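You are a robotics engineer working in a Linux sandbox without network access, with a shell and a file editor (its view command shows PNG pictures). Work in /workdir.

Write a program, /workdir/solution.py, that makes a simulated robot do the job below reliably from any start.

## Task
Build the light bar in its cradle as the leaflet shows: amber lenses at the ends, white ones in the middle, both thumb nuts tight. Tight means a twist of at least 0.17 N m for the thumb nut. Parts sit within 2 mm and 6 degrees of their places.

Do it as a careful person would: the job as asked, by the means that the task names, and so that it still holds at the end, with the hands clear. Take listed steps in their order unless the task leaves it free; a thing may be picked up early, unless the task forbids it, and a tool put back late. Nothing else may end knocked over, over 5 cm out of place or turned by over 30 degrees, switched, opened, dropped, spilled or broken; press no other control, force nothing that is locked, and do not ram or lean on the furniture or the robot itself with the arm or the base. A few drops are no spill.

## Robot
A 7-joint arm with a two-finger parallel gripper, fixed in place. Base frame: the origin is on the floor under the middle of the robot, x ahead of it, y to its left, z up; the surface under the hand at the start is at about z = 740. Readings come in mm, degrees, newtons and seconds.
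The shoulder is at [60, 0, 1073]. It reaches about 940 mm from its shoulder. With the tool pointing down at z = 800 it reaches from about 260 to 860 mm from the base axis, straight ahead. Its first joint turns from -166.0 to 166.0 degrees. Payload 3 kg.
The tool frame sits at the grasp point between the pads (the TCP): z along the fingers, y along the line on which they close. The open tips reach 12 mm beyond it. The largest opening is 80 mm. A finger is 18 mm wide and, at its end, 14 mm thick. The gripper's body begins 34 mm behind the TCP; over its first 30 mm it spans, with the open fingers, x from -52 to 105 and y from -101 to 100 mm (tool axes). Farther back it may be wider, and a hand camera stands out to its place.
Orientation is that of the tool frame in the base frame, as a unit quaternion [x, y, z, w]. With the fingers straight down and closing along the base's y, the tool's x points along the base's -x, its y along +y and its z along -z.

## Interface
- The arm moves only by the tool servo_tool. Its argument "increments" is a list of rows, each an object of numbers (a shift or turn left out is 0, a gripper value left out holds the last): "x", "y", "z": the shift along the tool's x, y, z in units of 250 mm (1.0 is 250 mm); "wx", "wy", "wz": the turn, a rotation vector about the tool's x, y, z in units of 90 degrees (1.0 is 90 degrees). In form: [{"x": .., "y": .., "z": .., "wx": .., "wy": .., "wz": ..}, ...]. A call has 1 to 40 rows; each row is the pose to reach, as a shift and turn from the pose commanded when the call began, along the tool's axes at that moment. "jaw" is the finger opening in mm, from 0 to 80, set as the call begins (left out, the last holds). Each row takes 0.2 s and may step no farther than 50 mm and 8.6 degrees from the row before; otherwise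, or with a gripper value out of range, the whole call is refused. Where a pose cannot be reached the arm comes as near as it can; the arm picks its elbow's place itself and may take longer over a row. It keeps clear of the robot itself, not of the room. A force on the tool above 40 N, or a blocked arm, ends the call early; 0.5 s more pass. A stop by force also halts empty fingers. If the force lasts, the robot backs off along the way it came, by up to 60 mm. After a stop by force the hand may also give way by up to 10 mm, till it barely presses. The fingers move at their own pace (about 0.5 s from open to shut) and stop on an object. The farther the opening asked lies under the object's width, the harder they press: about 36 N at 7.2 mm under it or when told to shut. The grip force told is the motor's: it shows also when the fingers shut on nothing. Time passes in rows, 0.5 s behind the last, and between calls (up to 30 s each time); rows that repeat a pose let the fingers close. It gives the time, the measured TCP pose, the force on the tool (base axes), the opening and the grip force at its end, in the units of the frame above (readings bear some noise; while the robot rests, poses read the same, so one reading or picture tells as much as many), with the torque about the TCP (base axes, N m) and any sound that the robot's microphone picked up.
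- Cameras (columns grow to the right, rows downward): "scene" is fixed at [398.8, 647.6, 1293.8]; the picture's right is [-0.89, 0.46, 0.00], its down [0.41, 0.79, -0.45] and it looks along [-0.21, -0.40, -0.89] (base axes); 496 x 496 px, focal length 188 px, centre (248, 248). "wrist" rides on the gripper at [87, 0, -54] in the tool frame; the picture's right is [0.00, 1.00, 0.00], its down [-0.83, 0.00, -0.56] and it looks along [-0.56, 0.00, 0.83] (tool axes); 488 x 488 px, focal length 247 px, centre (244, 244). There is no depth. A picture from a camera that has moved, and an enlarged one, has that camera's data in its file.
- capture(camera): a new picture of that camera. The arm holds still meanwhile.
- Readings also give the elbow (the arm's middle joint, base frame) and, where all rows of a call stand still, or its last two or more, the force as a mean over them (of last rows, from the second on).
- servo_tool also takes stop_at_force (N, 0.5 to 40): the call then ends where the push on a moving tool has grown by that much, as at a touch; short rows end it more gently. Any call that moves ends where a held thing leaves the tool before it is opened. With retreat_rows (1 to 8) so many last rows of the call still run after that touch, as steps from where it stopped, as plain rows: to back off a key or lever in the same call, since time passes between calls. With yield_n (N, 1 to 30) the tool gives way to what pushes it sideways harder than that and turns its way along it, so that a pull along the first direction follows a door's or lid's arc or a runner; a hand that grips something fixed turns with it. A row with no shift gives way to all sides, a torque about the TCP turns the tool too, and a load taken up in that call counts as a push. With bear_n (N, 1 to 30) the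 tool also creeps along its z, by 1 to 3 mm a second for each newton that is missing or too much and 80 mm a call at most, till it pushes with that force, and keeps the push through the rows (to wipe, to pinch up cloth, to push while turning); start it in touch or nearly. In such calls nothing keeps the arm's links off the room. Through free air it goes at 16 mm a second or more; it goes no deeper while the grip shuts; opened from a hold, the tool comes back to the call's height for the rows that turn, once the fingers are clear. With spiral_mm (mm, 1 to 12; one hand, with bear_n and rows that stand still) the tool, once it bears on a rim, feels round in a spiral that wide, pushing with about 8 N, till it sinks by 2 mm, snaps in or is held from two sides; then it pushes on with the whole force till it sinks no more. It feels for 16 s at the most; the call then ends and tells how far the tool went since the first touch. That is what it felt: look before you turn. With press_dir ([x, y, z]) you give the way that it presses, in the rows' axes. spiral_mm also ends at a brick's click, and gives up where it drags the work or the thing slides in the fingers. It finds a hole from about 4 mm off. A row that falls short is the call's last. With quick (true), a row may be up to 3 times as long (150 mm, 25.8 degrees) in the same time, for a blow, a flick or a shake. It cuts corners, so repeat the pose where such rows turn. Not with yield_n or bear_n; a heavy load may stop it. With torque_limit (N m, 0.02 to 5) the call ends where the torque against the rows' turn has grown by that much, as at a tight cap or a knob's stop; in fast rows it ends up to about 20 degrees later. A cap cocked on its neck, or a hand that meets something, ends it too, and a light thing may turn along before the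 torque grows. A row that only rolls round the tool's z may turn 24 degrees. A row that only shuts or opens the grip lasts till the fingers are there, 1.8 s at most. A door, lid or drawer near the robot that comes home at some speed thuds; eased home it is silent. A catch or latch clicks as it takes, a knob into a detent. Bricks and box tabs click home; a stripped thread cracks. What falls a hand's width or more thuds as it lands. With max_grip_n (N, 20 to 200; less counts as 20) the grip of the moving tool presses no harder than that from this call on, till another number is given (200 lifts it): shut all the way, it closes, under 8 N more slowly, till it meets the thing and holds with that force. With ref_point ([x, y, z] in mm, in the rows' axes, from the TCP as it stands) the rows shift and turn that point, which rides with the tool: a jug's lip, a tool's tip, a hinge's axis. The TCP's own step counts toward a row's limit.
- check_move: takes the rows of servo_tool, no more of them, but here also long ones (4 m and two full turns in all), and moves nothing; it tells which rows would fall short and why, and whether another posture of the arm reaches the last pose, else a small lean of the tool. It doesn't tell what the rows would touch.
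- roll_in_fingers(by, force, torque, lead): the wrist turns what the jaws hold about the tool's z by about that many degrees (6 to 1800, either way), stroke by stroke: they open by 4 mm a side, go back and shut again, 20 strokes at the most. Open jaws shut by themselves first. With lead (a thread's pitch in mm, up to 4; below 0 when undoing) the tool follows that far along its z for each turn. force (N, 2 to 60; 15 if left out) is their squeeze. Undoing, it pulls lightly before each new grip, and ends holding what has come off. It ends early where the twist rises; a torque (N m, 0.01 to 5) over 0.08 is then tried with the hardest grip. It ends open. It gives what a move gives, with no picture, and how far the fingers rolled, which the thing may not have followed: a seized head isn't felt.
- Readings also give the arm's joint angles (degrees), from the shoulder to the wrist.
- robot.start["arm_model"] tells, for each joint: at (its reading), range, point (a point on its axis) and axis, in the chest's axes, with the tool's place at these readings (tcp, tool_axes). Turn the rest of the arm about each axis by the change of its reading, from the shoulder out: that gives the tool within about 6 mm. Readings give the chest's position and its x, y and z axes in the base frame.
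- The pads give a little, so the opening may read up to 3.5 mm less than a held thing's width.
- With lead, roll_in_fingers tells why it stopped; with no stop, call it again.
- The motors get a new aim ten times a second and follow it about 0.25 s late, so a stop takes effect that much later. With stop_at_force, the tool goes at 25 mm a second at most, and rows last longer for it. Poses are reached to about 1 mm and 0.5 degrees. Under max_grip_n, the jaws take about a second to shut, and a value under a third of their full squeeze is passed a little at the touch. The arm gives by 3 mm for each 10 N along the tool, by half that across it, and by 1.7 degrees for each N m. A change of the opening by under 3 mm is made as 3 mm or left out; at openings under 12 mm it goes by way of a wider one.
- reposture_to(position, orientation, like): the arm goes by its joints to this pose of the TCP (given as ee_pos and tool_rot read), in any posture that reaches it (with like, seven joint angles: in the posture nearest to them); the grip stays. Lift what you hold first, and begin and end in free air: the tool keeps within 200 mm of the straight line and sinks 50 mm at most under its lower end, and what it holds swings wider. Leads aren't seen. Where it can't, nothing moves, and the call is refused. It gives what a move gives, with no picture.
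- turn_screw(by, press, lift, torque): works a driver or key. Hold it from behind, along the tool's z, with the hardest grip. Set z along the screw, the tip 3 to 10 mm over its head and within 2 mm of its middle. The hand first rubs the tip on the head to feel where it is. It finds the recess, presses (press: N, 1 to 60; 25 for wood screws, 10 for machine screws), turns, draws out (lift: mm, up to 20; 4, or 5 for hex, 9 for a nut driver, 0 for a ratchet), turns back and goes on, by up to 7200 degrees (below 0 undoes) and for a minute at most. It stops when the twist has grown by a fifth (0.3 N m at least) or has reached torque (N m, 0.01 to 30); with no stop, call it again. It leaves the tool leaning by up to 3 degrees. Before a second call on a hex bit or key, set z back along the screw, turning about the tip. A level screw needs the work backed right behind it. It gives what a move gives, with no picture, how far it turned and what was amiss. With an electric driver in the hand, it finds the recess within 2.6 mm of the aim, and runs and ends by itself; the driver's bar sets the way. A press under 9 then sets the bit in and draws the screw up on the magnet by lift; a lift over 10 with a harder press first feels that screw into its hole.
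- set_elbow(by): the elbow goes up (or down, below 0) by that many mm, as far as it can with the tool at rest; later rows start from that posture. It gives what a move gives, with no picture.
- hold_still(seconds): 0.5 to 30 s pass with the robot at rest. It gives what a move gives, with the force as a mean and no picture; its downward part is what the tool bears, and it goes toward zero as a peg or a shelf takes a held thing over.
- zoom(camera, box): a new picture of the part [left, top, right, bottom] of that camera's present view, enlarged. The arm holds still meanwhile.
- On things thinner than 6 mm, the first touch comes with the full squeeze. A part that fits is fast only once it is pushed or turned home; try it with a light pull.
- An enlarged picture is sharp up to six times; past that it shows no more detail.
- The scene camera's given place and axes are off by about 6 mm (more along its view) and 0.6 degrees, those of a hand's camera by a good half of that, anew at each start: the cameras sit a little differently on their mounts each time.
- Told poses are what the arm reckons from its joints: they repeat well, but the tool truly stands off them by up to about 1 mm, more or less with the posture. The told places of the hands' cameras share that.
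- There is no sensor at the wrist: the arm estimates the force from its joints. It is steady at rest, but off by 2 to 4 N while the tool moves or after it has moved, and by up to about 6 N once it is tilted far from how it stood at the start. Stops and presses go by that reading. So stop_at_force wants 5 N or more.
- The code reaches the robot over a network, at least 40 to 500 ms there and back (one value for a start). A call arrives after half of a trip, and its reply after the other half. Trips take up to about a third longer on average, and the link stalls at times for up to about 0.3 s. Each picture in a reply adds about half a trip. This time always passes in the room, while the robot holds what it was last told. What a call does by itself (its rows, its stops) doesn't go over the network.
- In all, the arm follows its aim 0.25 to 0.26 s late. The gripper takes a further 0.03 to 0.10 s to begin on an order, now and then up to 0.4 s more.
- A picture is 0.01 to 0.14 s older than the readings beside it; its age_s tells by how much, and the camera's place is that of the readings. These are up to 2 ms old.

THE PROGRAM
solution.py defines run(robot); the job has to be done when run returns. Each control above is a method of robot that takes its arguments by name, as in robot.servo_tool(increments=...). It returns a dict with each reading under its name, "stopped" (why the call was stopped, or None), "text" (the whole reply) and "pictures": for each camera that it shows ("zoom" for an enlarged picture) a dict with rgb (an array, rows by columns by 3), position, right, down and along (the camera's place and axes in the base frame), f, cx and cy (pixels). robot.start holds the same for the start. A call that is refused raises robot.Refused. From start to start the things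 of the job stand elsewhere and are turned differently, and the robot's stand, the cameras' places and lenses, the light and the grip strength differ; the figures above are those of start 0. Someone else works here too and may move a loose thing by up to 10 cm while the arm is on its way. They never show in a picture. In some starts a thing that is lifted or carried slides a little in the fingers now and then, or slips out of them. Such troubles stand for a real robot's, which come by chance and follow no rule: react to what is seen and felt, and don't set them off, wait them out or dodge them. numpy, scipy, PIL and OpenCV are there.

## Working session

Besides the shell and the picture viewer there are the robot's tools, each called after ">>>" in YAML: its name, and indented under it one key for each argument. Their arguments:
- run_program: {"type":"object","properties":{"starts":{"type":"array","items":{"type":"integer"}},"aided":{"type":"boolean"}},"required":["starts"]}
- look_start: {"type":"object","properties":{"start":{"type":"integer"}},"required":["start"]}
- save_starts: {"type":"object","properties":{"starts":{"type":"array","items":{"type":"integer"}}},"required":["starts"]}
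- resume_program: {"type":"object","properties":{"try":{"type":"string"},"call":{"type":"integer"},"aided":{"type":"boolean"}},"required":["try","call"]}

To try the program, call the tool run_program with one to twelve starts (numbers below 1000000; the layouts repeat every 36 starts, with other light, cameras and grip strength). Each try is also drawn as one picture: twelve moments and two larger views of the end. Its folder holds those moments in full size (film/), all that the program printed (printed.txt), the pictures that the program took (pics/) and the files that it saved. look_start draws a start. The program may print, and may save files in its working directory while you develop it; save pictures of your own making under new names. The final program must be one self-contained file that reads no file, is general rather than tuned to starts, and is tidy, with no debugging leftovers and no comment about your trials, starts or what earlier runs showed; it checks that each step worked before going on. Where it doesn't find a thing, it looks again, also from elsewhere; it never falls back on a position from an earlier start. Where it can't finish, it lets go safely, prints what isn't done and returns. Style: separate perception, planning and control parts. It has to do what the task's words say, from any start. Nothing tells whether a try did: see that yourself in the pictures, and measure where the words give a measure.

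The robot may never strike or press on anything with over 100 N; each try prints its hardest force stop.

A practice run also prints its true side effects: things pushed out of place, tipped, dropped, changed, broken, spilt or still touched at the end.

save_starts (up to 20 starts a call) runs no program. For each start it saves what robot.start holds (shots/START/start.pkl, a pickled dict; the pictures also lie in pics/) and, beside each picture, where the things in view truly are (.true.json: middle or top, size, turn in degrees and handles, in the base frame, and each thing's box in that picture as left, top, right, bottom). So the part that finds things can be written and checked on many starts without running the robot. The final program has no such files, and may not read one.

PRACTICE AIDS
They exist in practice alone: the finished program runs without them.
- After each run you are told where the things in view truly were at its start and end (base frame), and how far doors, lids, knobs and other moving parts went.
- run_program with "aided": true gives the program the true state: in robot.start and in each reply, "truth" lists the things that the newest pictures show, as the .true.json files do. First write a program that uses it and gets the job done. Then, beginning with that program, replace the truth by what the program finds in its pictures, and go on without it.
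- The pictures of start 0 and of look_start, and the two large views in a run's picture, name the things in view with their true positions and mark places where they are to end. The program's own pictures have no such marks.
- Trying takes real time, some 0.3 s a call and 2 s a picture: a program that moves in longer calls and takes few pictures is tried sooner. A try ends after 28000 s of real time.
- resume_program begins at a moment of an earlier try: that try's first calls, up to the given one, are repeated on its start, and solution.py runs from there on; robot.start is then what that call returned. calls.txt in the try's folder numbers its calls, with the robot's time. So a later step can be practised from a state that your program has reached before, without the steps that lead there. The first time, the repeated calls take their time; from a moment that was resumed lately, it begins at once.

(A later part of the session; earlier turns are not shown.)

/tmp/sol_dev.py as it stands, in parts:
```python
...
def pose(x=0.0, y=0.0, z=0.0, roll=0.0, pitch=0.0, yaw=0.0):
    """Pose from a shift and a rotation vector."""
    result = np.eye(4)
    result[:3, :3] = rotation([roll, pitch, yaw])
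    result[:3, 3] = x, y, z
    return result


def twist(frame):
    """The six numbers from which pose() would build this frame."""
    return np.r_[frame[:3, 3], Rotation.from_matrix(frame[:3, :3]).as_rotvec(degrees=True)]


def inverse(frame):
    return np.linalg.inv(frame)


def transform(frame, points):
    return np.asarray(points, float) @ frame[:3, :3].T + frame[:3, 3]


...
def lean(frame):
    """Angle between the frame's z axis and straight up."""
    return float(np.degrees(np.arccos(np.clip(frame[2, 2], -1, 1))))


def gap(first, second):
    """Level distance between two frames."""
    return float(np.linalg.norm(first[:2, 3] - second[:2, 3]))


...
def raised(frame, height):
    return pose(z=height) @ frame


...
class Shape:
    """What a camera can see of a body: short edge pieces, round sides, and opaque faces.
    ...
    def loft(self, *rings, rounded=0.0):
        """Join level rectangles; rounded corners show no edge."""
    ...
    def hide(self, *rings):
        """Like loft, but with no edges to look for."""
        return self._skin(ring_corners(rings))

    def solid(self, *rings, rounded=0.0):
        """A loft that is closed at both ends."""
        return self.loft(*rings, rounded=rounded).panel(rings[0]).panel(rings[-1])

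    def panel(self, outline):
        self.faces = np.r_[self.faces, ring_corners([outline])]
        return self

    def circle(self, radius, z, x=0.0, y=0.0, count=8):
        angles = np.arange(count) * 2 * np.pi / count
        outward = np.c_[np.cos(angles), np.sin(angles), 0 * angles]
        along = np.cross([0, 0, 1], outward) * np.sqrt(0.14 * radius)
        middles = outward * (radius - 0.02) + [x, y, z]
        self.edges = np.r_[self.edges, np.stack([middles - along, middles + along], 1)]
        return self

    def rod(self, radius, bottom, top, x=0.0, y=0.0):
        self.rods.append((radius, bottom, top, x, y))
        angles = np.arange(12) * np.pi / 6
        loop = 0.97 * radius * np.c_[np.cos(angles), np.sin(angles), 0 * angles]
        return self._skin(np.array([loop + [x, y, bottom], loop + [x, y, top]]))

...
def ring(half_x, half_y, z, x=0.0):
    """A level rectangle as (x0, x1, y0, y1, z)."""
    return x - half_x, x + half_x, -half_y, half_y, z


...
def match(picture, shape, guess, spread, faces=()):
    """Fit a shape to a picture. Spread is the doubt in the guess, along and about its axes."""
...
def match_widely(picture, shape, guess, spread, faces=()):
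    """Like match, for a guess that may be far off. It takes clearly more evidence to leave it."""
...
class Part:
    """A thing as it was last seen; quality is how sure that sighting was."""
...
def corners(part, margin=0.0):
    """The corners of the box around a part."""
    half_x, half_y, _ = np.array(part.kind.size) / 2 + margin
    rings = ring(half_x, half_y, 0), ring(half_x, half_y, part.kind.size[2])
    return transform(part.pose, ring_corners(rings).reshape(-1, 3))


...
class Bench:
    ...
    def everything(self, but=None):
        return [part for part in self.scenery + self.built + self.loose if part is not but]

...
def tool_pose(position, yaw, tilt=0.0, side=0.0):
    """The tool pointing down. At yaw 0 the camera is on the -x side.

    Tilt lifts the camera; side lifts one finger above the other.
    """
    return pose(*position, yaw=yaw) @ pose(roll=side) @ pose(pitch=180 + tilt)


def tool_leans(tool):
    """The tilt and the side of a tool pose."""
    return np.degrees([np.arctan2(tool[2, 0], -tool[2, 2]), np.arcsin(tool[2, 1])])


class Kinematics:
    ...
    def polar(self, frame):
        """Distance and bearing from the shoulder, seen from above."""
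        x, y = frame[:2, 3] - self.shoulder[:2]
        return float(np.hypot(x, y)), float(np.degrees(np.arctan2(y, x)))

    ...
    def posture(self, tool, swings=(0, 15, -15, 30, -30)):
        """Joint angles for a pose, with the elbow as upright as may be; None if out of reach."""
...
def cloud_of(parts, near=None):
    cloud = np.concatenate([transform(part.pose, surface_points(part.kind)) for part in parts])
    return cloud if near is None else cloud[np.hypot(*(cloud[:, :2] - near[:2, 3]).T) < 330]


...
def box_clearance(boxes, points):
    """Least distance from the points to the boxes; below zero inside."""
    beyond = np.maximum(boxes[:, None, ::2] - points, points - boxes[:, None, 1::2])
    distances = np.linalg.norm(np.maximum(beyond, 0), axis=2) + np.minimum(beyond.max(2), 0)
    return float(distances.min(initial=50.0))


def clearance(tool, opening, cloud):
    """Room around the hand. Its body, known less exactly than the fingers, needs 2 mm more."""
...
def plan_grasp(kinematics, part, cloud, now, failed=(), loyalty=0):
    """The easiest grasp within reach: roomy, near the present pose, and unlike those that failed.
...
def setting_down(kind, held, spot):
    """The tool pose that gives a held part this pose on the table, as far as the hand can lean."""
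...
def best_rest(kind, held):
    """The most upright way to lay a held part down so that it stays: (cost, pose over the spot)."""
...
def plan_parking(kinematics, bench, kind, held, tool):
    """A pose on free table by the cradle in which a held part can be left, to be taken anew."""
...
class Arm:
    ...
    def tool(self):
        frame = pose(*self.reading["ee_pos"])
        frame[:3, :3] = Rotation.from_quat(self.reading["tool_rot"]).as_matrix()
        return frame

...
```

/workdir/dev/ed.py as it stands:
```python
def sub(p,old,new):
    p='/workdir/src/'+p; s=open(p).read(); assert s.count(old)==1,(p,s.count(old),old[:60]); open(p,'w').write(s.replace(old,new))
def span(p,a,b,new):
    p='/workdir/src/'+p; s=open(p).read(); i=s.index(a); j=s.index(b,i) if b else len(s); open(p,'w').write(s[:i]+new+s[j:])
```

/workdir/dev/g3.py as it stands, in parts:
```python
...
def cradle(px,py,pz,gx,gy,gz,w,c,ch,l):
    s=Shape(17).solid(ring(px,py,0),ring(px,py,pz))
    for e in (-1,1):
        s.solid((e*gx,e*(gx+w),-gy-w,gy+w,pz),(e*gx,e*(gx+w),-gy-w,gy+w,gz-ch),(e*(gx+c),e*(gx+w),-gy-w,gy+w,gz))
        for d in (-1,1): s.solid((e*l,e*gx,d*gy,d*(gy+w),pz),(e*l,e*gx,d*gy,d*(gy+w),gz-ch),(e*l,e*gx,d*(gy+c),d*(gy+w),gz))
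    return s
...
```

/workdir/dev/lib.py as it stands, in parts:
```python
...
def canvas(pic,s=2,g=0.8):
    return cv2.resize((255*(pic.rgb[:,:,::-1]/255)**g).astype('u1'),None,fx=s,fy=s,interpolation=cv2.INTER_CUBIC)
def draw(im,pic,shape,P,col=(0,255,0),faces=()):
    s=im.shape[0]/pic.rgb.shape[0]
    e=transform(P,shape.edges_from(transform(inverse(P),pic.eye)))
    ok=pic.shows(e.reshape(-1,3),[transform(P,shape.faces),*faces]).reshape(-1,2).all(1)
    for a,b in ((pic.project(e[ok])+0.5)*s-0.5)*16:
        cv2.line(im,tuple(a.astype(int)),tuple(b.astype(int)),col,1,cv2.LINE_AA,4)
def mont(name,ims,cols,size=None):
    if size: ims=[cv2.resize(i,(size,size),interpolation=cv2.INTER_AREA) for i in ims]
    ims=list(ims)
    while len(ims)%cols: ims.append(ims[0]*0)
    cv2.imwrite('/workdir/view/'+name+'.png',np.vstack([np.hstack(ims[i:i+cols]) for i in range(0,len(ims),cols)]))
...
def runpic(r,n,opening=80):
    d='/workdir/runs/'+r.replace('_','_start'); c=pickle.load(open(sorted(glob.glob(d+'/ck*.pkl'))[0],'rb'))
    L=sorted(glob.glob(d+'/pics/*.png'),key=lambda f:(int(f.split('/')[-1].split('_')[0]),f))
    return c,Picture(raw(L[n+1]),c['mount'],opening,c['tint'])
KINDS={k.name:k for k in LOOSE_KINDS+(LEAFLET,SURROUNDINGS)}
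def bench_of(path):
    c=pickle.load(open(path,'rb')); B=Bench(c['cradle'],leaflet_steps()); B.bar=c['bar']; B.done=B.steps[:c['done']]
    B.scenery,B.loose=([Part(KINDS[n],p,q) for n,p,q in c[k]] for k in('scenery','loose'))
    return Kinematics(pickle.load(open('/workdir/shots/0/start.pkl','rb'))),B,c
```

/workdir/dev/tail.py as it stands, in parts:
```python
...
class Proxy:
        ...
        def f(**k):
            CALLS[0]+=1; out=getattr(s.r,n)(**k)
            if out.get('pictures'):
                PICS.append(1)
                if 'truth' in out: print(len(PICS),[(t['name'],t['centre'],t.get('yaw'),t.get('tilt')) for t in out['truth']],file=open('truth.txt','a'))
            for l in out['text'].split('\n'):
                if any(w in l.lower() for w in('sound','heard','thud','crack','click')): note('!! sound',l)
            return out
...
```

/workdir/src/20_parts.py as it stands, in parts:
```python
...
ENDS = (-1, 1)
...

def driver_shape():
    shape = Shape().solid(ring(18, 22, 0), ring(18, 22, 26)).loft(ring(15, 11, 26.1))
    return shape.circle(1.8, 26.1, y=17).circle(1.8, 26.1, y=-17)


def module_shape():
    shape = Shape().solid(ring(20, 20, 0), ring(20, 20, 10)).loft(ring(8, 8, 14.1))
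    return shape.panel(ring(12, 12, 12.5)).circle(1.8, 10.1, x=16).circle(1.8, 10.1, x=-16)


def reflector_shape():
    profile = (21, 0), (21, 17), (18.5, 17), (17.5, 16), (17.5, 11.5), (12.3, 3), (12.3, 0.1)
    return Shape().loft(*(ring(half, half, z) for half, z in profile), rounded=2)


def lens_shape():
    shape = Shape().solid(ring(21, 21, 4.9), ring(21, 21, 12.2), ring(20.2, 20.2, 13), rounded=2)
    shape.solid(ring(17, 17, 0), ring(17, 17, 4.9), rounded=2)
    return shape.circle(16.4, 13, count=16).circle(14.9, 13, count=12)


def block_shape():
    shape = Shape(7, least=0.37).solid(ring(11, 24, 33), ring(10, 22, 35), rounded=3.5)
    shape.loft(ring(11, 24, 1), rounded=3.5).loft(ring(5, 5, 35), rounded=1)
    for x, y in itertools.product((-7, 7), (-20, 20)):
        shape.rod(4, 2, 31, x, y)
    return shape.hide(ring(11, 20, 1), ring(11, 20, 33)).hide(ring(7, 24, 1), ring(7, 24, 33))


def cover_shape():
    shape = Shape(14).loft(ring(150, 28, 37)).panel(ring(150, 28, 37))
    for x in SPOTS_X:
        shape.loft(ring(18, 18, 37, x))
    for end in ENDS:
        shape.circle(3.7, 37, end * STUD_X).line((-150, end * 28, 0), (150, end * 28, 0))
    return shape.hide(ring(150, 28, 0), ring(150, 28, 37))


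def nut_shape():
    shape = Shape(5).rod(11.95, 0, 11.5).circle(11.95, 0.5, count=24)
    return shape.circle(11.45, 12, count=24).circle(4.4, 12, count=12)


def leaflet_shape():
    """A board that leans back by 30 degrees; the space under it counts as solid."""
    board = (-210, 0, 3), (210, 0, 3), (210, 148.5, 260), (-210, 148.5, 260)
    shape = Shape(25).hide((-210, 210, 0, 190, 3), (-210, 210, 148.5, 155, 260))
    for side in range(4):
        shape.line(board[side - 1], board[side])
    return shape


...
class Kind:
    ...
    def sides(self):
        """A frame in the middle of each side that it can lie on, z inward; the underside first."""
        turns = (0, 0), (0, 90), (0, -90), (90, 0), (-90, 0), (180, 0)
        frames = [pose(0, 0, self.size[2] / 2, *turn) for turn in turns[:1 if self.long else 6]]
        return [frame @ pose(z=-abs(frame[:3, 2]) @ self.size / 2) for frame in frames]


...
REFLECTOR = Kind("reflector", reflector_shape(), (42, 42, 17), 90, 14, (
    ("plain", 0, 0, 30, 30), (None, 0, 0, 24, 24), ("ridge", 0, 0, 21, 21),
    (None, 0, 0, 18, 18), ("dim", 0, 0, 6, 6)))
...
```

```bash
cd /workdir/dev && for r in 0 1 2 3; do echo == $r; grep -E "!!|grasp|parked|shut" ../runs/025_start$r/log.txt | cut -c1-200; done; cat > t29.py <<'E'
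from lib import *
import re
for s in range(4):
    r=f'025_{s}'; ims=[]
    for l in open(f'/workdir/runs/025_start{s}/log.txt'):
        m=re.match(r'\[(\d+) p(\d+)\] view',l)
        if m: ims.append(canvas(runpic(r,int(m[2]))[1],1))
    mont(f'a{s}',ims,4,330)
E
python3 t29.py
```

```text
== 0
[33 p19] grasp [454.12 267.81] 477 leans [-30.   0.] 36 414 True
[35 p19]     shut [447.8, 251.7, 781.4] F [-0.3, 0.8, 1.4] w 21.1 33.3 
[36 p20] !! park [438.04 225.92 763.8 ]
[39 p20] parked end block 3 [427.53 216.52 740.     0.     0.   135.04]
[58 p25] grasp [439.89 228.9 ] 444 leans [-30.   0.] 36 37 True
[60 p25]     shut [419.9, 210.1, 781.2] F [-0.4, 0.8, 1.9] w 21.6 35.6 
[61 p26] !! park [496.33 284.3  739.78]
[64 p26] parked end block 0 [498.6  285.14 740.     0.     0.    90.  ]
[87 p32] grasp [616.79 309.48] 637 leans [-0.  0.] 37 777 True
[89 p32]     shut [623.5, 311.2, 754.2] F [-0.9, 0.5, 0.2] w 23.0 35.4 
[90 p33] !! park [584.69 337.39 751.76]
[93 p33] parked thumb nut 5 [585.65 337.03 740.     0.     0.     0.16]
[112 p38] grasp [585.65 337.03] 625 leans [50.  0.] 37 643 True
[114 p38]     shut [589.0, 337.0, 756.5] F [-0.3, -1.0, 0.2] w 22.9 35.6 
[115 p39] !! park [584.7  331.39 751.76]
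[118 p39] parked thumb nut 1 [584.99 329.48 740.     0.     0.   -89.92]
== 1
[34 p19] grasp [559.14 117.71] 513 leans [50. -0.] 56 480 True
[36 p19]     shut [574.0, 130.6, 756.4] F [-1.3, -1.6, 1.8] w 41.3 29.9 
[37 p20] !! park [527.06 102.93 761.47]
[40 p20] parked white lens 1 [ 527.02  102.19  740.     -0.     -0.   -134.92]
[59 p25] grasp [522.43  97.58] 473 leans [55.  0.] 56 78 True
[61 p25]     shut [531.4, 106.6, 780.0] F [-2.0, -1.8, 1.9] w 40.9 28.9 
[62 p26] !! park [503.34  79.27 740.47]
[65 p26] parked white lens 0 [ 498.92   75.34  740.     -0.     -0.   -135.  ]
[88 p32] grasp [401.2  247.52] 421 leans [50.  0.] 50 436 True
[90 p32]     shut [410.8, 229.3, 772.7] F [0.0, 0.5, 4.5] w 35.3 29.9 
[91 p33] !! park [639.44 320.92 762.4 ]
[94 p33] parked driver block 4 [646.19 327.47 740.     0.     0.   134.89]
[113 p38] grasp [636.99 318.29] 659 leans [-30.  -0.] 50 43 True
[115 p38]     shut [650.3, 332.0, 773.2] F [-2.4, -0.1, 0.6] w 35.7 30.7 
[116 p39] !! park [666.31 312.38 740.42]
[119 p39] parked driver block 0 [663.33 315.67 740.     0.     0.    44.69]
== 2
[34 p19] grasp [361.43 467.66] 556 leans [50. -0.] 54 446 True
[36 p19]     shut [354.7, 484.8, 756.9] F [1.6, 0.4, 2.6] w 39.5 26.5 
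[37 p20] !! park [317.06 454.84 759.89]
[40 p20] parked LED module 1 [316.2  453.1  740.     0.     0.    44.72]
[59 p25] grasp [321.17 458.02] 527 leans [55.  0.] 54 86 True
[61 p25]     shut [312.5, 449.7, 764.6] F [2.5, 2.4, 0.5] w 39.8 27.0 
[62 p26] !! park [312.11 449.88 739.89]
[65 p26] parked LED module 0 [315.36 453.33 740.     0.     0.    45.12]
[88 p32] grasp [443.25 340.36] 513 leans [50.  0.] 56 440 True
[90 p32]     shut [448.1, 321.3, 756.8] F [1.7, 1.8, 0.3] w 41.7 27.3 
[91 p33] !! park [446.07 368.83 760.93]
[93 p33] !! stop [-11.01  -0.21 -13.54   0.13   0.22   0.11] ['ee_pos: [444.4, 367.3, 795.3]', 'force: [0.8, 0.1, 0.0]', 'torque: [-0.09, -0.01, 0.18]', 'gripper_width: 41.7', 'finger_force: 27.5', 'o
[94 p33] parked reflector 4 [447.82 370.74 740.     0.     0.   134.88]
[113 p38] grasp [441.8  364.74] 528 leans [-30.  -0.] 56 61 True
[115 p38]     shut [448.8, 371.7, 773.3] F [0.6, -0.2, 0.2] w 41.7 27.1 
== 3
[29 p18] !! no approach True [598.36 145.54 740.26   0.03   0.    69.78]
[42 p24] grasp [545.77  86.92] 494 leans [-25.  -0.] 56 532 True
[44 p24]     shut [543.0, 74.4, 757.1] F [1.4, -0.4, -0.2] w 41.0 29.4 
[45 p25] !! park [532.03  43.19 761.19]
[48 p25] parked amber lens 2 [531.38  44.8  740.     0.     0.   -89.91]
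[67 p30] grasp [531.37  51.3 ] 474 leans [-30.  -0.] 56 95 True
[69 p30]     shut [531.3, 45.3, 781.6] F [1.5, -0.3, -1.8] w 32.0 0.1 
[69 p30] !! trouble the fingers did not close on the part
[77 p32] grasp [688.8   52.64] 631 leans [50.  0.] 36 411 True
[79 p32]     shut [700.6, 72.6, 772.9] F [0.3, -1.8, -2.0] w 21.2 31.9 
[80 p33] !! park [682.26 116.32 764.19]
[83 p33] parked end block 4 [692.2  125.91 740.     0.     0.   135.04]
[102 p38] grasp [679.84 113.52] 630 leans [-30.  -0.] 36 34 True
[104 p38]     shut [699.6, 133.2, 781.1] F [2.0, -3.5, -1.0] w 21.6 30.6 
[105 p39] !! park [638.09  72.08 740.21]
[109 p39] parked end block 0 [639.59  73.32 740.     0.     0.   -44.89]
```

View /workdir/view/a0.png

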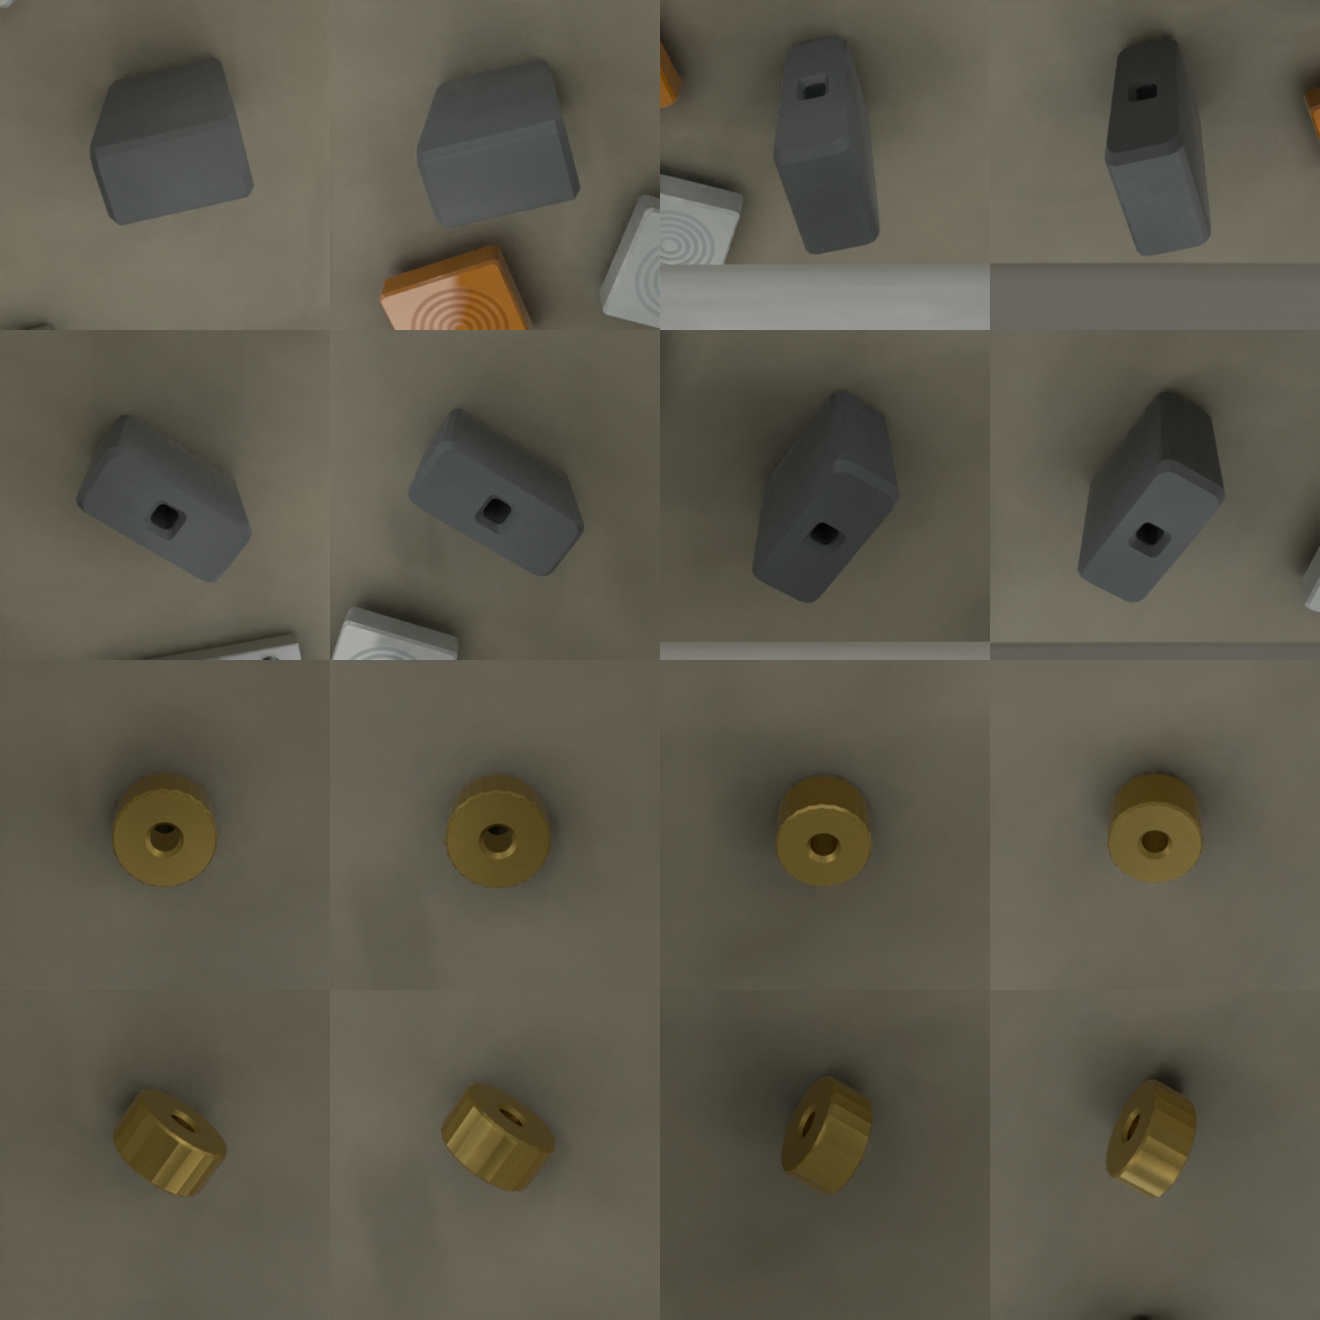

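View /workdir/view/a1.png

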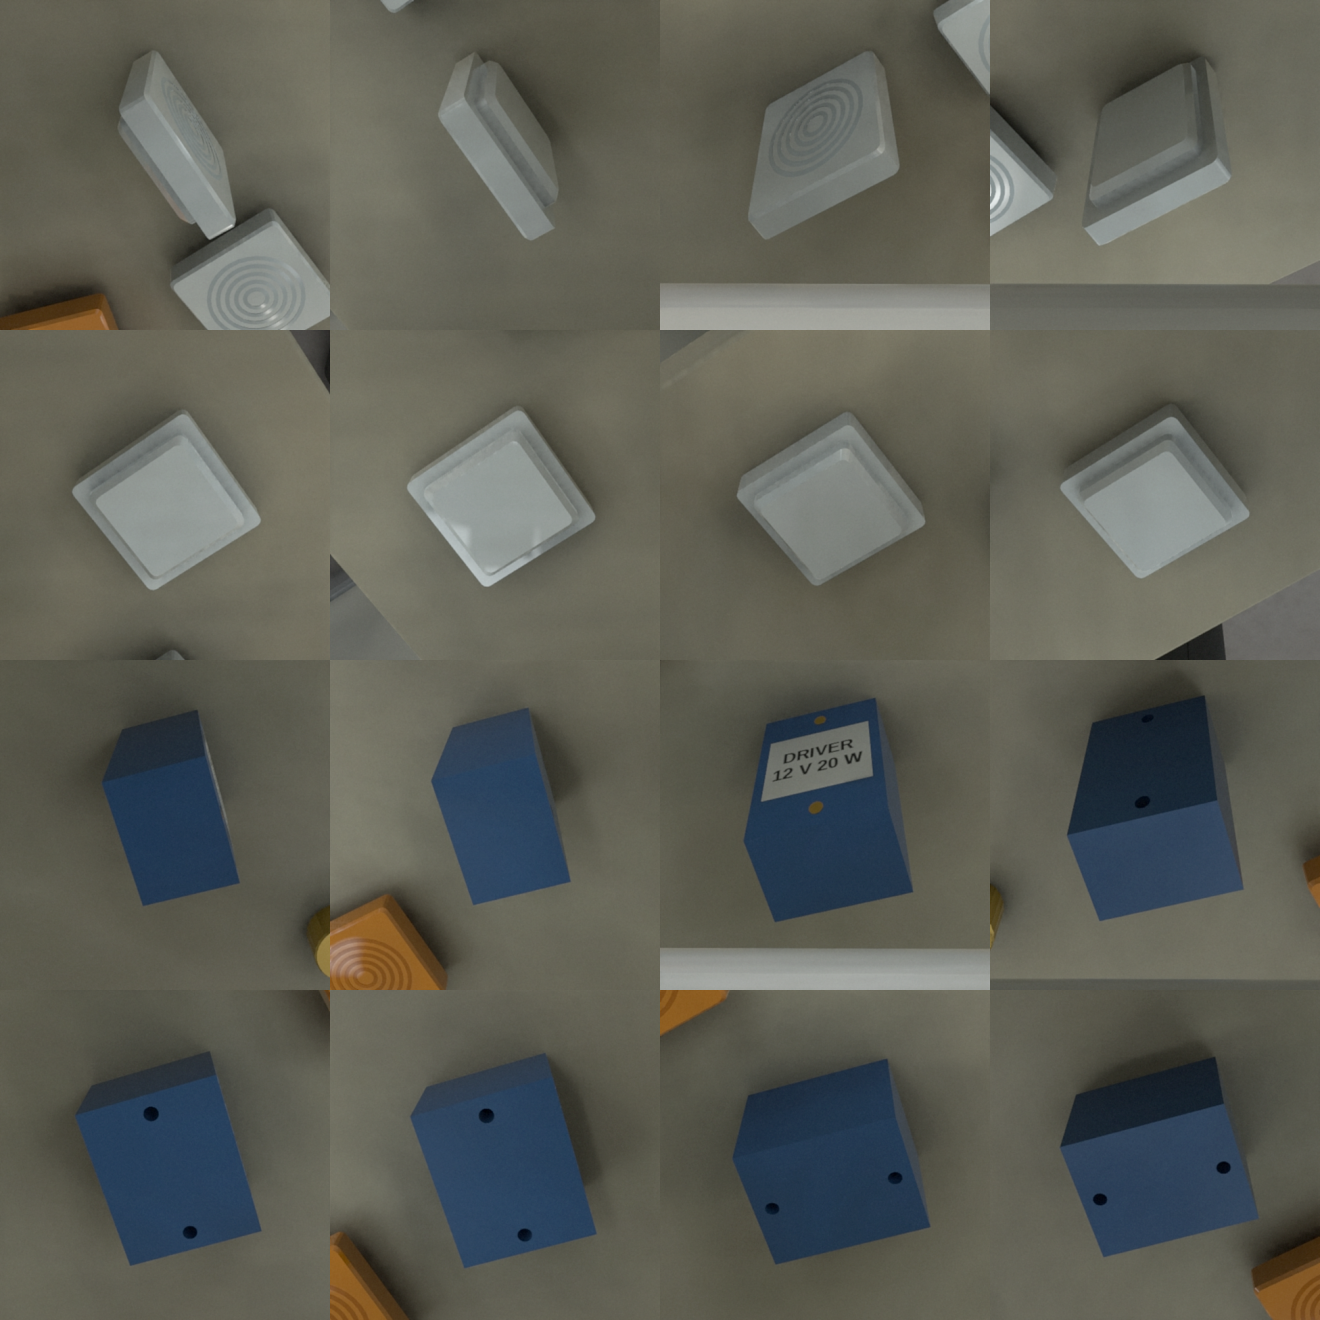

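View /workdir/view/a2.png

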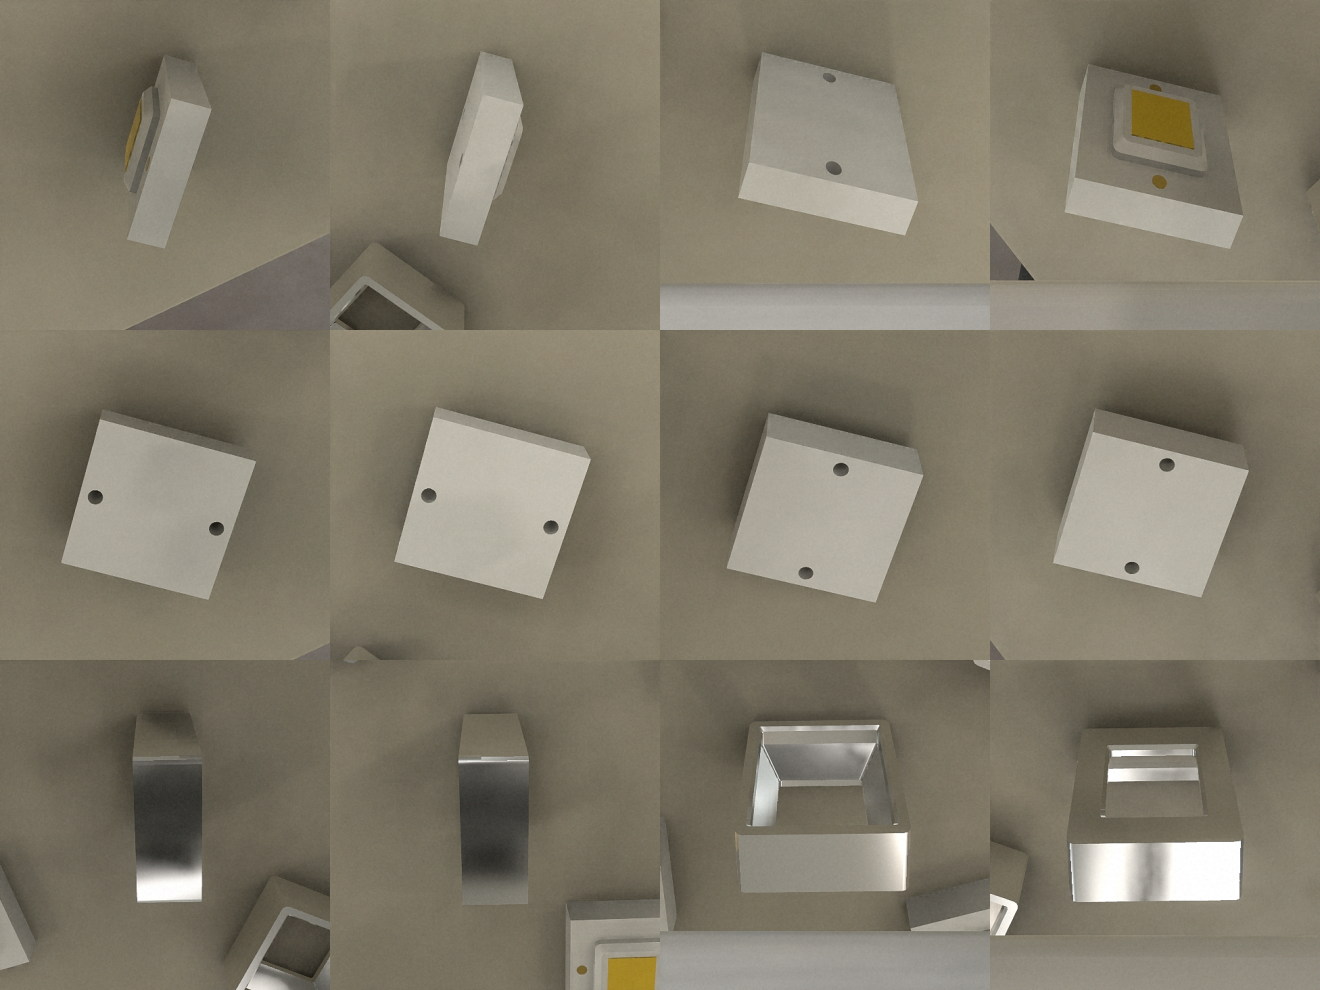

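```bash
cd /workdir/dev && grep "!! stop" ../runs/025_start2/log.txt; grep -E "^(26|27|30) " ../runs/025_start3/truth.txt | grep -o "('amber lens[^)]*)"; tail -1 ../runs/025_start3/truth.txt | grep -o "('end block[^)]*)"; sed -n 90,96p ../runs/025_start2/calls.txt | cut -c1-200; cat > t30.py <<'E'
from lib import *
K,B,c=bench_of(glob.glob('/workdir/runs/025_start2/ck*')[0]); print(K.low,K.high)
B.loose=[p for p in B.loose if gap(p.pose,pose(443,340))>10]
part=Part(REFLECTOR,pose(447.82,370.74,740,yaw=134.88)@inverse(REFLECTOR.sides[4]))
cloud=cloud_of(B.everything())
g=plan_grasp(K,part,cloud,tool_pose((400,300,900),0)); print(g.tool[:3,3],tool_leans(g.tool),g.cost)
held=inverse(g.tool)@part.pose
cost,rest=best_rest(REFLECTOR,held); S=setting_down(REFLECTOR,held,raised(rest,740)); print(cost,lean(rest),S[:3,3],tool_leans(S),clearance(raised(S,1),70,cloud))
t=time.time();print(plan_parking(K,B,REFLECTOR,held,g.tool),time.time()-t)
for r in 380,450,550,650:
  for tilt in 55,-35:
    print(r,tilt,[(y,(lambda j: None if j is None else j[2:].round().astype(int).tolist())(K.posture(tool_pose((r+60,0,765),y,tilt)))) for y in range(-180,1,45)])
E
python3 t30.py
```

```text
[93 p33] !! stop [-11.01  -0.21 -13.54   0.13   0.22   0.11] ['ee_pos: [444.4, 367.3, 795.3]', 'force: [0.8, 0.1, 0.0]', 'torque: [-0.09, -0.01, 0.18]', 'gripper_width: 41.7', 'finger_force: 27.5', 'out of reach, approached as far as the arm can: row 1 (row 1: joint 6 at its end (1 is at the shoulder); short by 3.0 mm and 0.0 degrees)']
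('amber lens', [531.0, 20.0, 746.0], 0.0, 0)
('amber lens', [798.0, 302.0, 746.0], -7.0, 0)
('amber lens', [531.0, 20.0, 746.0], 0.0, 0)
('amber lens', [798.0, 302.0, 746.0], -7.0, 0)
('amber lens', [531.0, 20.0, 746.0], 0.0, 0)
('amber lens', [798.0, 302.0, 746.0], -7.0, 0)
('end block', [639.0, 73.0, 758.0], 135.0, 180)
90 204.6 s servo_tool
91 205.1 s capture
92 213.7 s servo_tool
93 215.6 s servo_tool
94 217.9 s servo_tool
95 220.6 s reposture_to
96 222.1 s servo_tool
[-164.  -99. -164.    6. -164.  -33. -209.] [164.  99. 164. 174. 164. 179. 119.]
[449.13 372.05 773.15] [-30.  -0.] 64.9987481379597
6.960326530612252 0.0 [ -0.    12.15 755.81] [50.27  0.  ] 5.504382110019037
None 6.199350357055664
380 55 [(-180, None), (-135, None), (-90, [0, 140, 65, 59, 13]), (-45, [0, 124, 28, 73, 12]), (0, [0, 116, 0, 80, 0])]
380 -35 [(-180, [0, 133, 0, 55, -180]), (-135, [0, 137, -27, 50, -194]), (-90, None), (-45, None), (0, None)]
450 55 [(-180, None), (-135, None), (-90, [0, 129, 64, 62, 19]), (-45, [0, 109, 28, 80, 16]), (0, [0, 99, 0, 89, 0])]
450 -35 [(-180, [0, 118, 0, 63, -180]), (-135, [0, 124, -25, 56, -198]), (-90, None), (-45, None), (0, None)]
550 55 [(-180, None), (-135, None), (-90, [0, 111, 61, 65, 29]), (-45, [0, 83, 28, 91, 22]), (0, [0, 65, 0, 105, 0])]
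550 -35 [(-180, [0, 93, 0, 75, -180]), (-135, [0, 101, -23, 66, -203]), (-90, None), (-45, None), (0, [-30, 121, 145, 14, -125])]
650 55 [(-180, None), (-135, None), (-90, [0, 87, 58, 70, 40]), (-45, None), (0, None)]
650 -35 [(-180, [0, 52, 0, 94, -180]), (-135, [15, 69, -34, 83, -204]), (-90, [-30, 97, -16, 43, 115]), (-45, [-30, 111, -53, 8, 107]), (0, [0, 120, 0, -21, 0])]/tmp/sol_dev.py:1008: RuntimeWarning: invalid value encountered in arcsin
  return np.degrees([np.arctan2(tool[2, 0], -tool[2, 2]), np.arcsin(tool[2, 1])])
```

```bash
cd /workdir/dev && sed -i '/^t=time.time();print(plan_p/,$d' t30.py && cat >> t30.py <<'E'
import collections
grip=raised(S,-740); C=collections.Counter(); fp=np.array([(-43,43,-43,43,-5,80)])
for x, y, yaw in itertools.product(range(-400, 401, 25), range(-150, 151, 20),range(0, 360, 45)):
    spot=B.cradle.pose@pose(x,y,yaw=yaw)
    if not 340<K.polar(spot)[0]<720: continue
    if box_clearance(fp,transform(inverse(spot),cloud))<=0: C['fp']+=1; continue
    cl=clearance(raised(spot@grip,1),70,cloud)
    C[round(cl)]+=1
print(C)
E
python3 t30.py
```

```text
[-164.  -99. -164.    6. -164.  -33. -209.] [164.  99. 164. 174. 164. 179. 119.]
[449.13 372.05 773.15] [-30.  -0.] 64.9987481379597
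6.960326530612252 0.0 [ -0.    12.15 755.81] [50.27  0.  ] 5.504382110019037
Counter({'fp': 3412, -9: 42, -6: 23, -5: 19, -21: 19, -39: 18, -4: 17, -8: 13, -15: 13, -23: 10, -22: 9, -12: 9, -36: 8, -3: 7, -7: 7, -2: 6, -19: 6, -18: 6, -29: 5, -10: 5, -14: 5, -13: 5, -38: 4, -20: 4, -16: 4, -33: 4, -25: 3, -34: 3, 1: 2, -37: 2, -1: 2, -35: 2, -24: 1, -27: 1, 0: 1, 3: 1, -26: 1, -31: 1, -17: 1, -11: 1, 2: 1, -30: 1})/tmp/sol_dev.py:1008: RuntimeWarning: invalid value encountered in arcsin
  return np.degrees([np.arctan2(tool[2, 0], -tool[2, 2]), np.arcsin(tool[2, 1])])
```

```bash
cd /workdir/dev && cat > /tmp/e.py <<'E'
from ed import *
span('20_parts.py','def driver_shape','def cover_shape','''def driver_shape():
    shape = Shape().solid(ring(18, 22, 0), ring(18, 22, 26)).loft(ring(15, 11, 26.1))
    for end, z in itertools.product(ENDS, (-0.1, 26.1)):
        shape.circle(1.8, z, y=end * 17)
    return shape


def module_shape():
    shape = Shape().solid(ring(20, 20, 0), ring(20, 20, 10)).loft(ring(8, 8, 14.1))
    for end, z in itertools.product(ENDS, (-0.1, 10.1)):
        shape.circle(1.8, z, x=end * 16)
    return shape.panel(ring(12, 12, 12.5))


def reflector_shape():
    profile = (21, 0), (21, 17), (18.5, 17), (17.5, 16), (17.5, 11.5), (12.3, 3), (12.3, 0)
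    shape = Shape().loft(*(ring(half, half, z) for half, z in profile), rounded=2)
    return shape.hide(ring(12.3, 12.3, 0), ring(21, 21, 0))


def lens_shape():
    shape = Shape().solid(ring(21, 21, 4.9), ring(21, 21, 12.2), ring(20.2, 20.2, 13), rounded=2)
    shape.solid(ring(15.7, 15.7, 0), ring(17.2, 17.2, 1.5), rounded=2)
    shape.hide(ring(17.2, 17.2, 1.5), ring(17.2, 17.2, 4.9))
    return shape.circle(16.4, 13, count=16).circle(14.9, 13, count=12)


def block_shape():
    shape = Shape(7, least=0.37)
    for shoulder, face in (2, 0), (33, 35):
        shape.solid(ring(11, 24, shoulder), ring(10, 22, face), rounded=3.5)
        shape.loft(ring(5, 5, face), rounded=1)
    for x, y in itertools.product((-7, 7), (-20, 20)):
        shape.rod(4, 2, 33, x, y)
    return shape.hide(ring(11, 20, 2), ring(11, 20, 33)).hide(ring(7, 24, 2), ring(7, 24, 33))


''')
span('20_parts.py','def nut_shape','def leaflet_shape','''def nut_shape():
    shape = Shape(5).rod(11.95, 0.5, 11.5)
    for z in 0, 12:
        shape.circle(11.45, z, count=24).circle(4.4, z, count=12).panel(ring(8, 8, z))
    return shape.circle(11.95, 0.5, count=24)


''')
sub('50_kin.py','''    return np.degrees([np.arctan2(tool[2, 0], -tool[2, 2]), np.arcsin(tool[2, 1])])''','''    x, y, z = tool[2, :3]
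    return np.degrees(np.arctan2([x, y], [-z, np.hypot(x, z)]))''')
E
PYTHONPATH=. python3 /tmp/e.py; cat > t31.py <<'E'
from lib import *
import re
def cases():
  for s in range(4):
    r=f'025_{s}'
    for l in open(f'/workdir/runs/025_start{s}/log.txt'):
        m=re.match(r'\[(\d+) p(\d+)\] parked (.*) (\d) \[(.*)\]',l)
        if m and m[3]!='amber lens':
            k=KINDS[m[3]]; P=pose(*np.fromstring(m[5],sep=' '))@inverse(k.sides[int(m[4])])@inverse(k.sides[5])
            yield r,int(m[2]),k,P
if __name__=='__main__':
  ims=[]
  for r,n,k,P in cases():
    for i in range(1,5):
        _,p=runpic(r,n+i); f=match_widely(p,k.shape,P,(4,4,4,4,4,4)); print(r,n+i,k.name,Part(k,P).stance,twist(inverse(P)@f.pose),round(f.support,2),f.pieces,corners(Part(k,f.pose))[:,2].min().round(1))
        if f'{r}:{n+i}' in sys.argv: im=canvas(p,2,0.6); draw(im,p,k.shape,f.pose); ims.append(im[100:800,140:840])
  mont('a',ims,3,600)
E
python3 t31.py 025_0:21 025_0:23 025_0:27 025_1:22 025_1:30 025_0:42
```

```text
025_0 21 end block 4 [-0.26  0.83 -0.52 -0.03 -0.21  0.58] 0.61 38 740.7
025_0 22 end block 4 [ 0.15  0.42 -0.55  0.03 -0.21 -0.48] 0.62 38 740.3
025_0 23 end block 4 [-0.07  0.57 -0.71 -0.11 -0.02 -0.15] 0.68 46 740.5
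025_0 24 end block 4 [-0.03  0.28 -0.91 -0.03 -0.18  0.02] 0.73 45 740.3
025_0 27 end block 5 [ 1.15 -0.39 -0.39  0.02 -0.14  0.27] 0.66 43 740.4
025_0 28 end block 5 [ 0.52  0.1  -0.47  0.02  0.22  0.3 ] 0.75 43 740.4
025_0 29 end block 5 [ 0.83 -0.06 -0.51  0.14 -0.32  0.02] 0.62 41 740.4
025_0 30 end block 5 [-0.06 -0.91 -0.16  0.09  0.17  0.12] 0.72 41 740.1
025_0 34 thumb nut 0 [ 0.29 -0.05  0.16 -0.59 -0.25 -0.  ] 0.66 65 740.0
025_0 35 thumb nut 0 [ 0.18 -0.13  0.9  -0.5  -0.34  0.88] 0.54 65 740.7
025_0 36 thumb nut 0 [ 0.38 -0.13  0.5  -0.12  0.08 -0.  ] 0.75 66 740.5
025_0 37 thumb nut 0 [ 0.39  0.14  0.72  0.48 -0.2  -0.  ] 0.78 66 740.6
025_0 40 thumb nut 1 [ 0.3   0.92 -0.1  -1.23 -0.2   0.  ] 0.69 64 740.3
025_0 41 thumb nut 1 [ 0.25  1.01 -0.11 -1.44 -0.03  0.  ] 0.65 74 740.2
025_0 42 thumb nut 1 [-0.38  0.9   0.24 -1.16  0.06 -0.  ] 0.74 64 739.6
025_0 43 thumb nut 1 [ 0.07  0.46 -0.21 -1.3  -0.28  0.  ] 0.64 75 740.0
025_1 21 white lens 1 [ 0.06  0.8  -0.94 -0.03  0.09  0.07] 0.62 66 740.0
025_1 22 white lens 1 [ 0.25 -0.06 -0.25 -0.33 -0.2  -0.  ] 0.64 38 740.2
025_1 23 white lens 1 [ 0.38  0.11 -0.59 -0.1  -0.09  0.08] 0.78 64 740.3
025_1 24 white lens 1 [-0.33  1.26  0.2  -0.32 -0.16  0.14] 0.72 45 739.6
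025_1 27 white lens 5 [-0.7   0.47  0.12 -0.33 -1.62  0.21] 0.64 48 739.2
025_1 28 white lens 5 [-0.17 -0.19  0.1   0.58 -0.28  0.12] 0.53 48 739.6
025_1 29 white lens 5 [-1.34 -0.49  0.36  0.54 -0.54  0.19] 0.67 48 739.2
025_1 30 white lens 5 [-0.12  0.88  0.62 -0.38  0.58  0.18] 0.7 48 739.0
025_1 34 driver block 3 [ 0.69 -0.34 -0.02  0.09 -0.14 -0.02] 0.75 62 740.3
025_1 35 driver block 3 [-0.23 -0.16  0.07 -0.29  0.14  0.07] 0.79 52 740.0
025_1 36 driver block 3 [-0.03 -0.04  0.06 -0.17  0.09 -0.04] 0.83 62 740.0
025_1 37 driver block 3 [ 0.55  0.02  0.29 -0.02  0.04  0.13] 0.89 52 739.9
025_1 40 driver block 5 [ 0.41 -0.24 -0.11 -0.02  0.3   0.21] 0.94 52 740.0
025_1 41 driver block 5 [ 0.08  0.65 -0.24 -0.    0.21  0.24] 0.92 52 740.2
025_1 42 driver block 5 [ 0.1   0.24 -0.08  0.09  0.12  0.13] 0.88 52 740.0
025_1 43 driver block 5 [-0.01 -0.09 -0.19 -0.14 -0.01  0.18] 0.93 52 740.1
025_2 21 LED module 1 [ 0.46 -0.   -0.48 -0.06 -0.   -0.01] 0.68 38 740.5
025_2 22 LED module 1 [ 0.77  0.59 -0.78 -0.04 -0.25 -0.01] 0.66 45 740.7
025_2 23 LED module 1 [ 0.49  0.41 -0.39  0.01  0.04  0.02] 0.87 43 740.5
025_2 24 LED module 1 [ 0.67  0.34 -0.49 -0.03 -0.02 -0.05] 0.91 48 740.6
025_2 27 LED module 5 [ 0.11 -0.44 -0.49 -0.01 -0.09  0.16] 0.9 43 740.5
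025_2 28 LED module 5 [ 0.01 -0.27 -0.53  0.01  0.05  0.15] 0.89 43 740.5
025_2 29 LED module 5 [ 0.11 -0.36 -0.58  0.02 -0.11  0.16] 0.87 43 740.5
025_2 30 LED module 5 [-0.16 -0.49 -0.59  0.01  0.03  0.17] 0.89 43 740.6
025_2 34 reflector 3 [-0.05 -0.44  0.75  0.04  0.   -0.01] 0.91 16 740.4
025_2 35 reflector 3 [ 2.92 -0.06  2.09  3.11  0.19  0.85] 0.67 36 739.8
025_2 36 reflector 3 [-0.14 -0.52  0.76  0.02  0.07  0.02] 0.78 56 740.5
025_2 37 reflector 3 [ 0.11 -0.63  0.77  0.01  0.07 -0.  ] 0.8 35 740.6
025_3 34 end block 3 [ 0.15 -1.07  0.04 -0.05  0.09 -0.49] 0.7 49 740.9
025_3 35 end block 3 [ 0.29 -1.17 -0.11  0.03  0.24  0.6 ] 0.67 49 741.1
025_3 36 end block 3 [ 0.38 -0.8   0.48 -0.12 -0.21  0.31] 0.72 41 740.7
025_3 37 end block 3 [ 0.06 -0.58 -0.06  0.19 -0.04 -0.26] 0.69 41 740.5
025_3 40 end block 5 [-0.12  0.09 -0.49 -0.1   0.23 -0.09] 0.81 43 740.4
025_3 41 end block 5 [ 0.04  0.19 -0.46  0.06 -0.35 -0.25] 0.67 43 740.4
025_3 42 end block 5 [ 0.05  0.02 -0.48 -0.07 -0.29  0.08] 0.71 41 740.4
025_3 43 end block 5 [ 0.09  0.28 -0.64  0.22  0.39  0.19] 0.73 41 740.5
```

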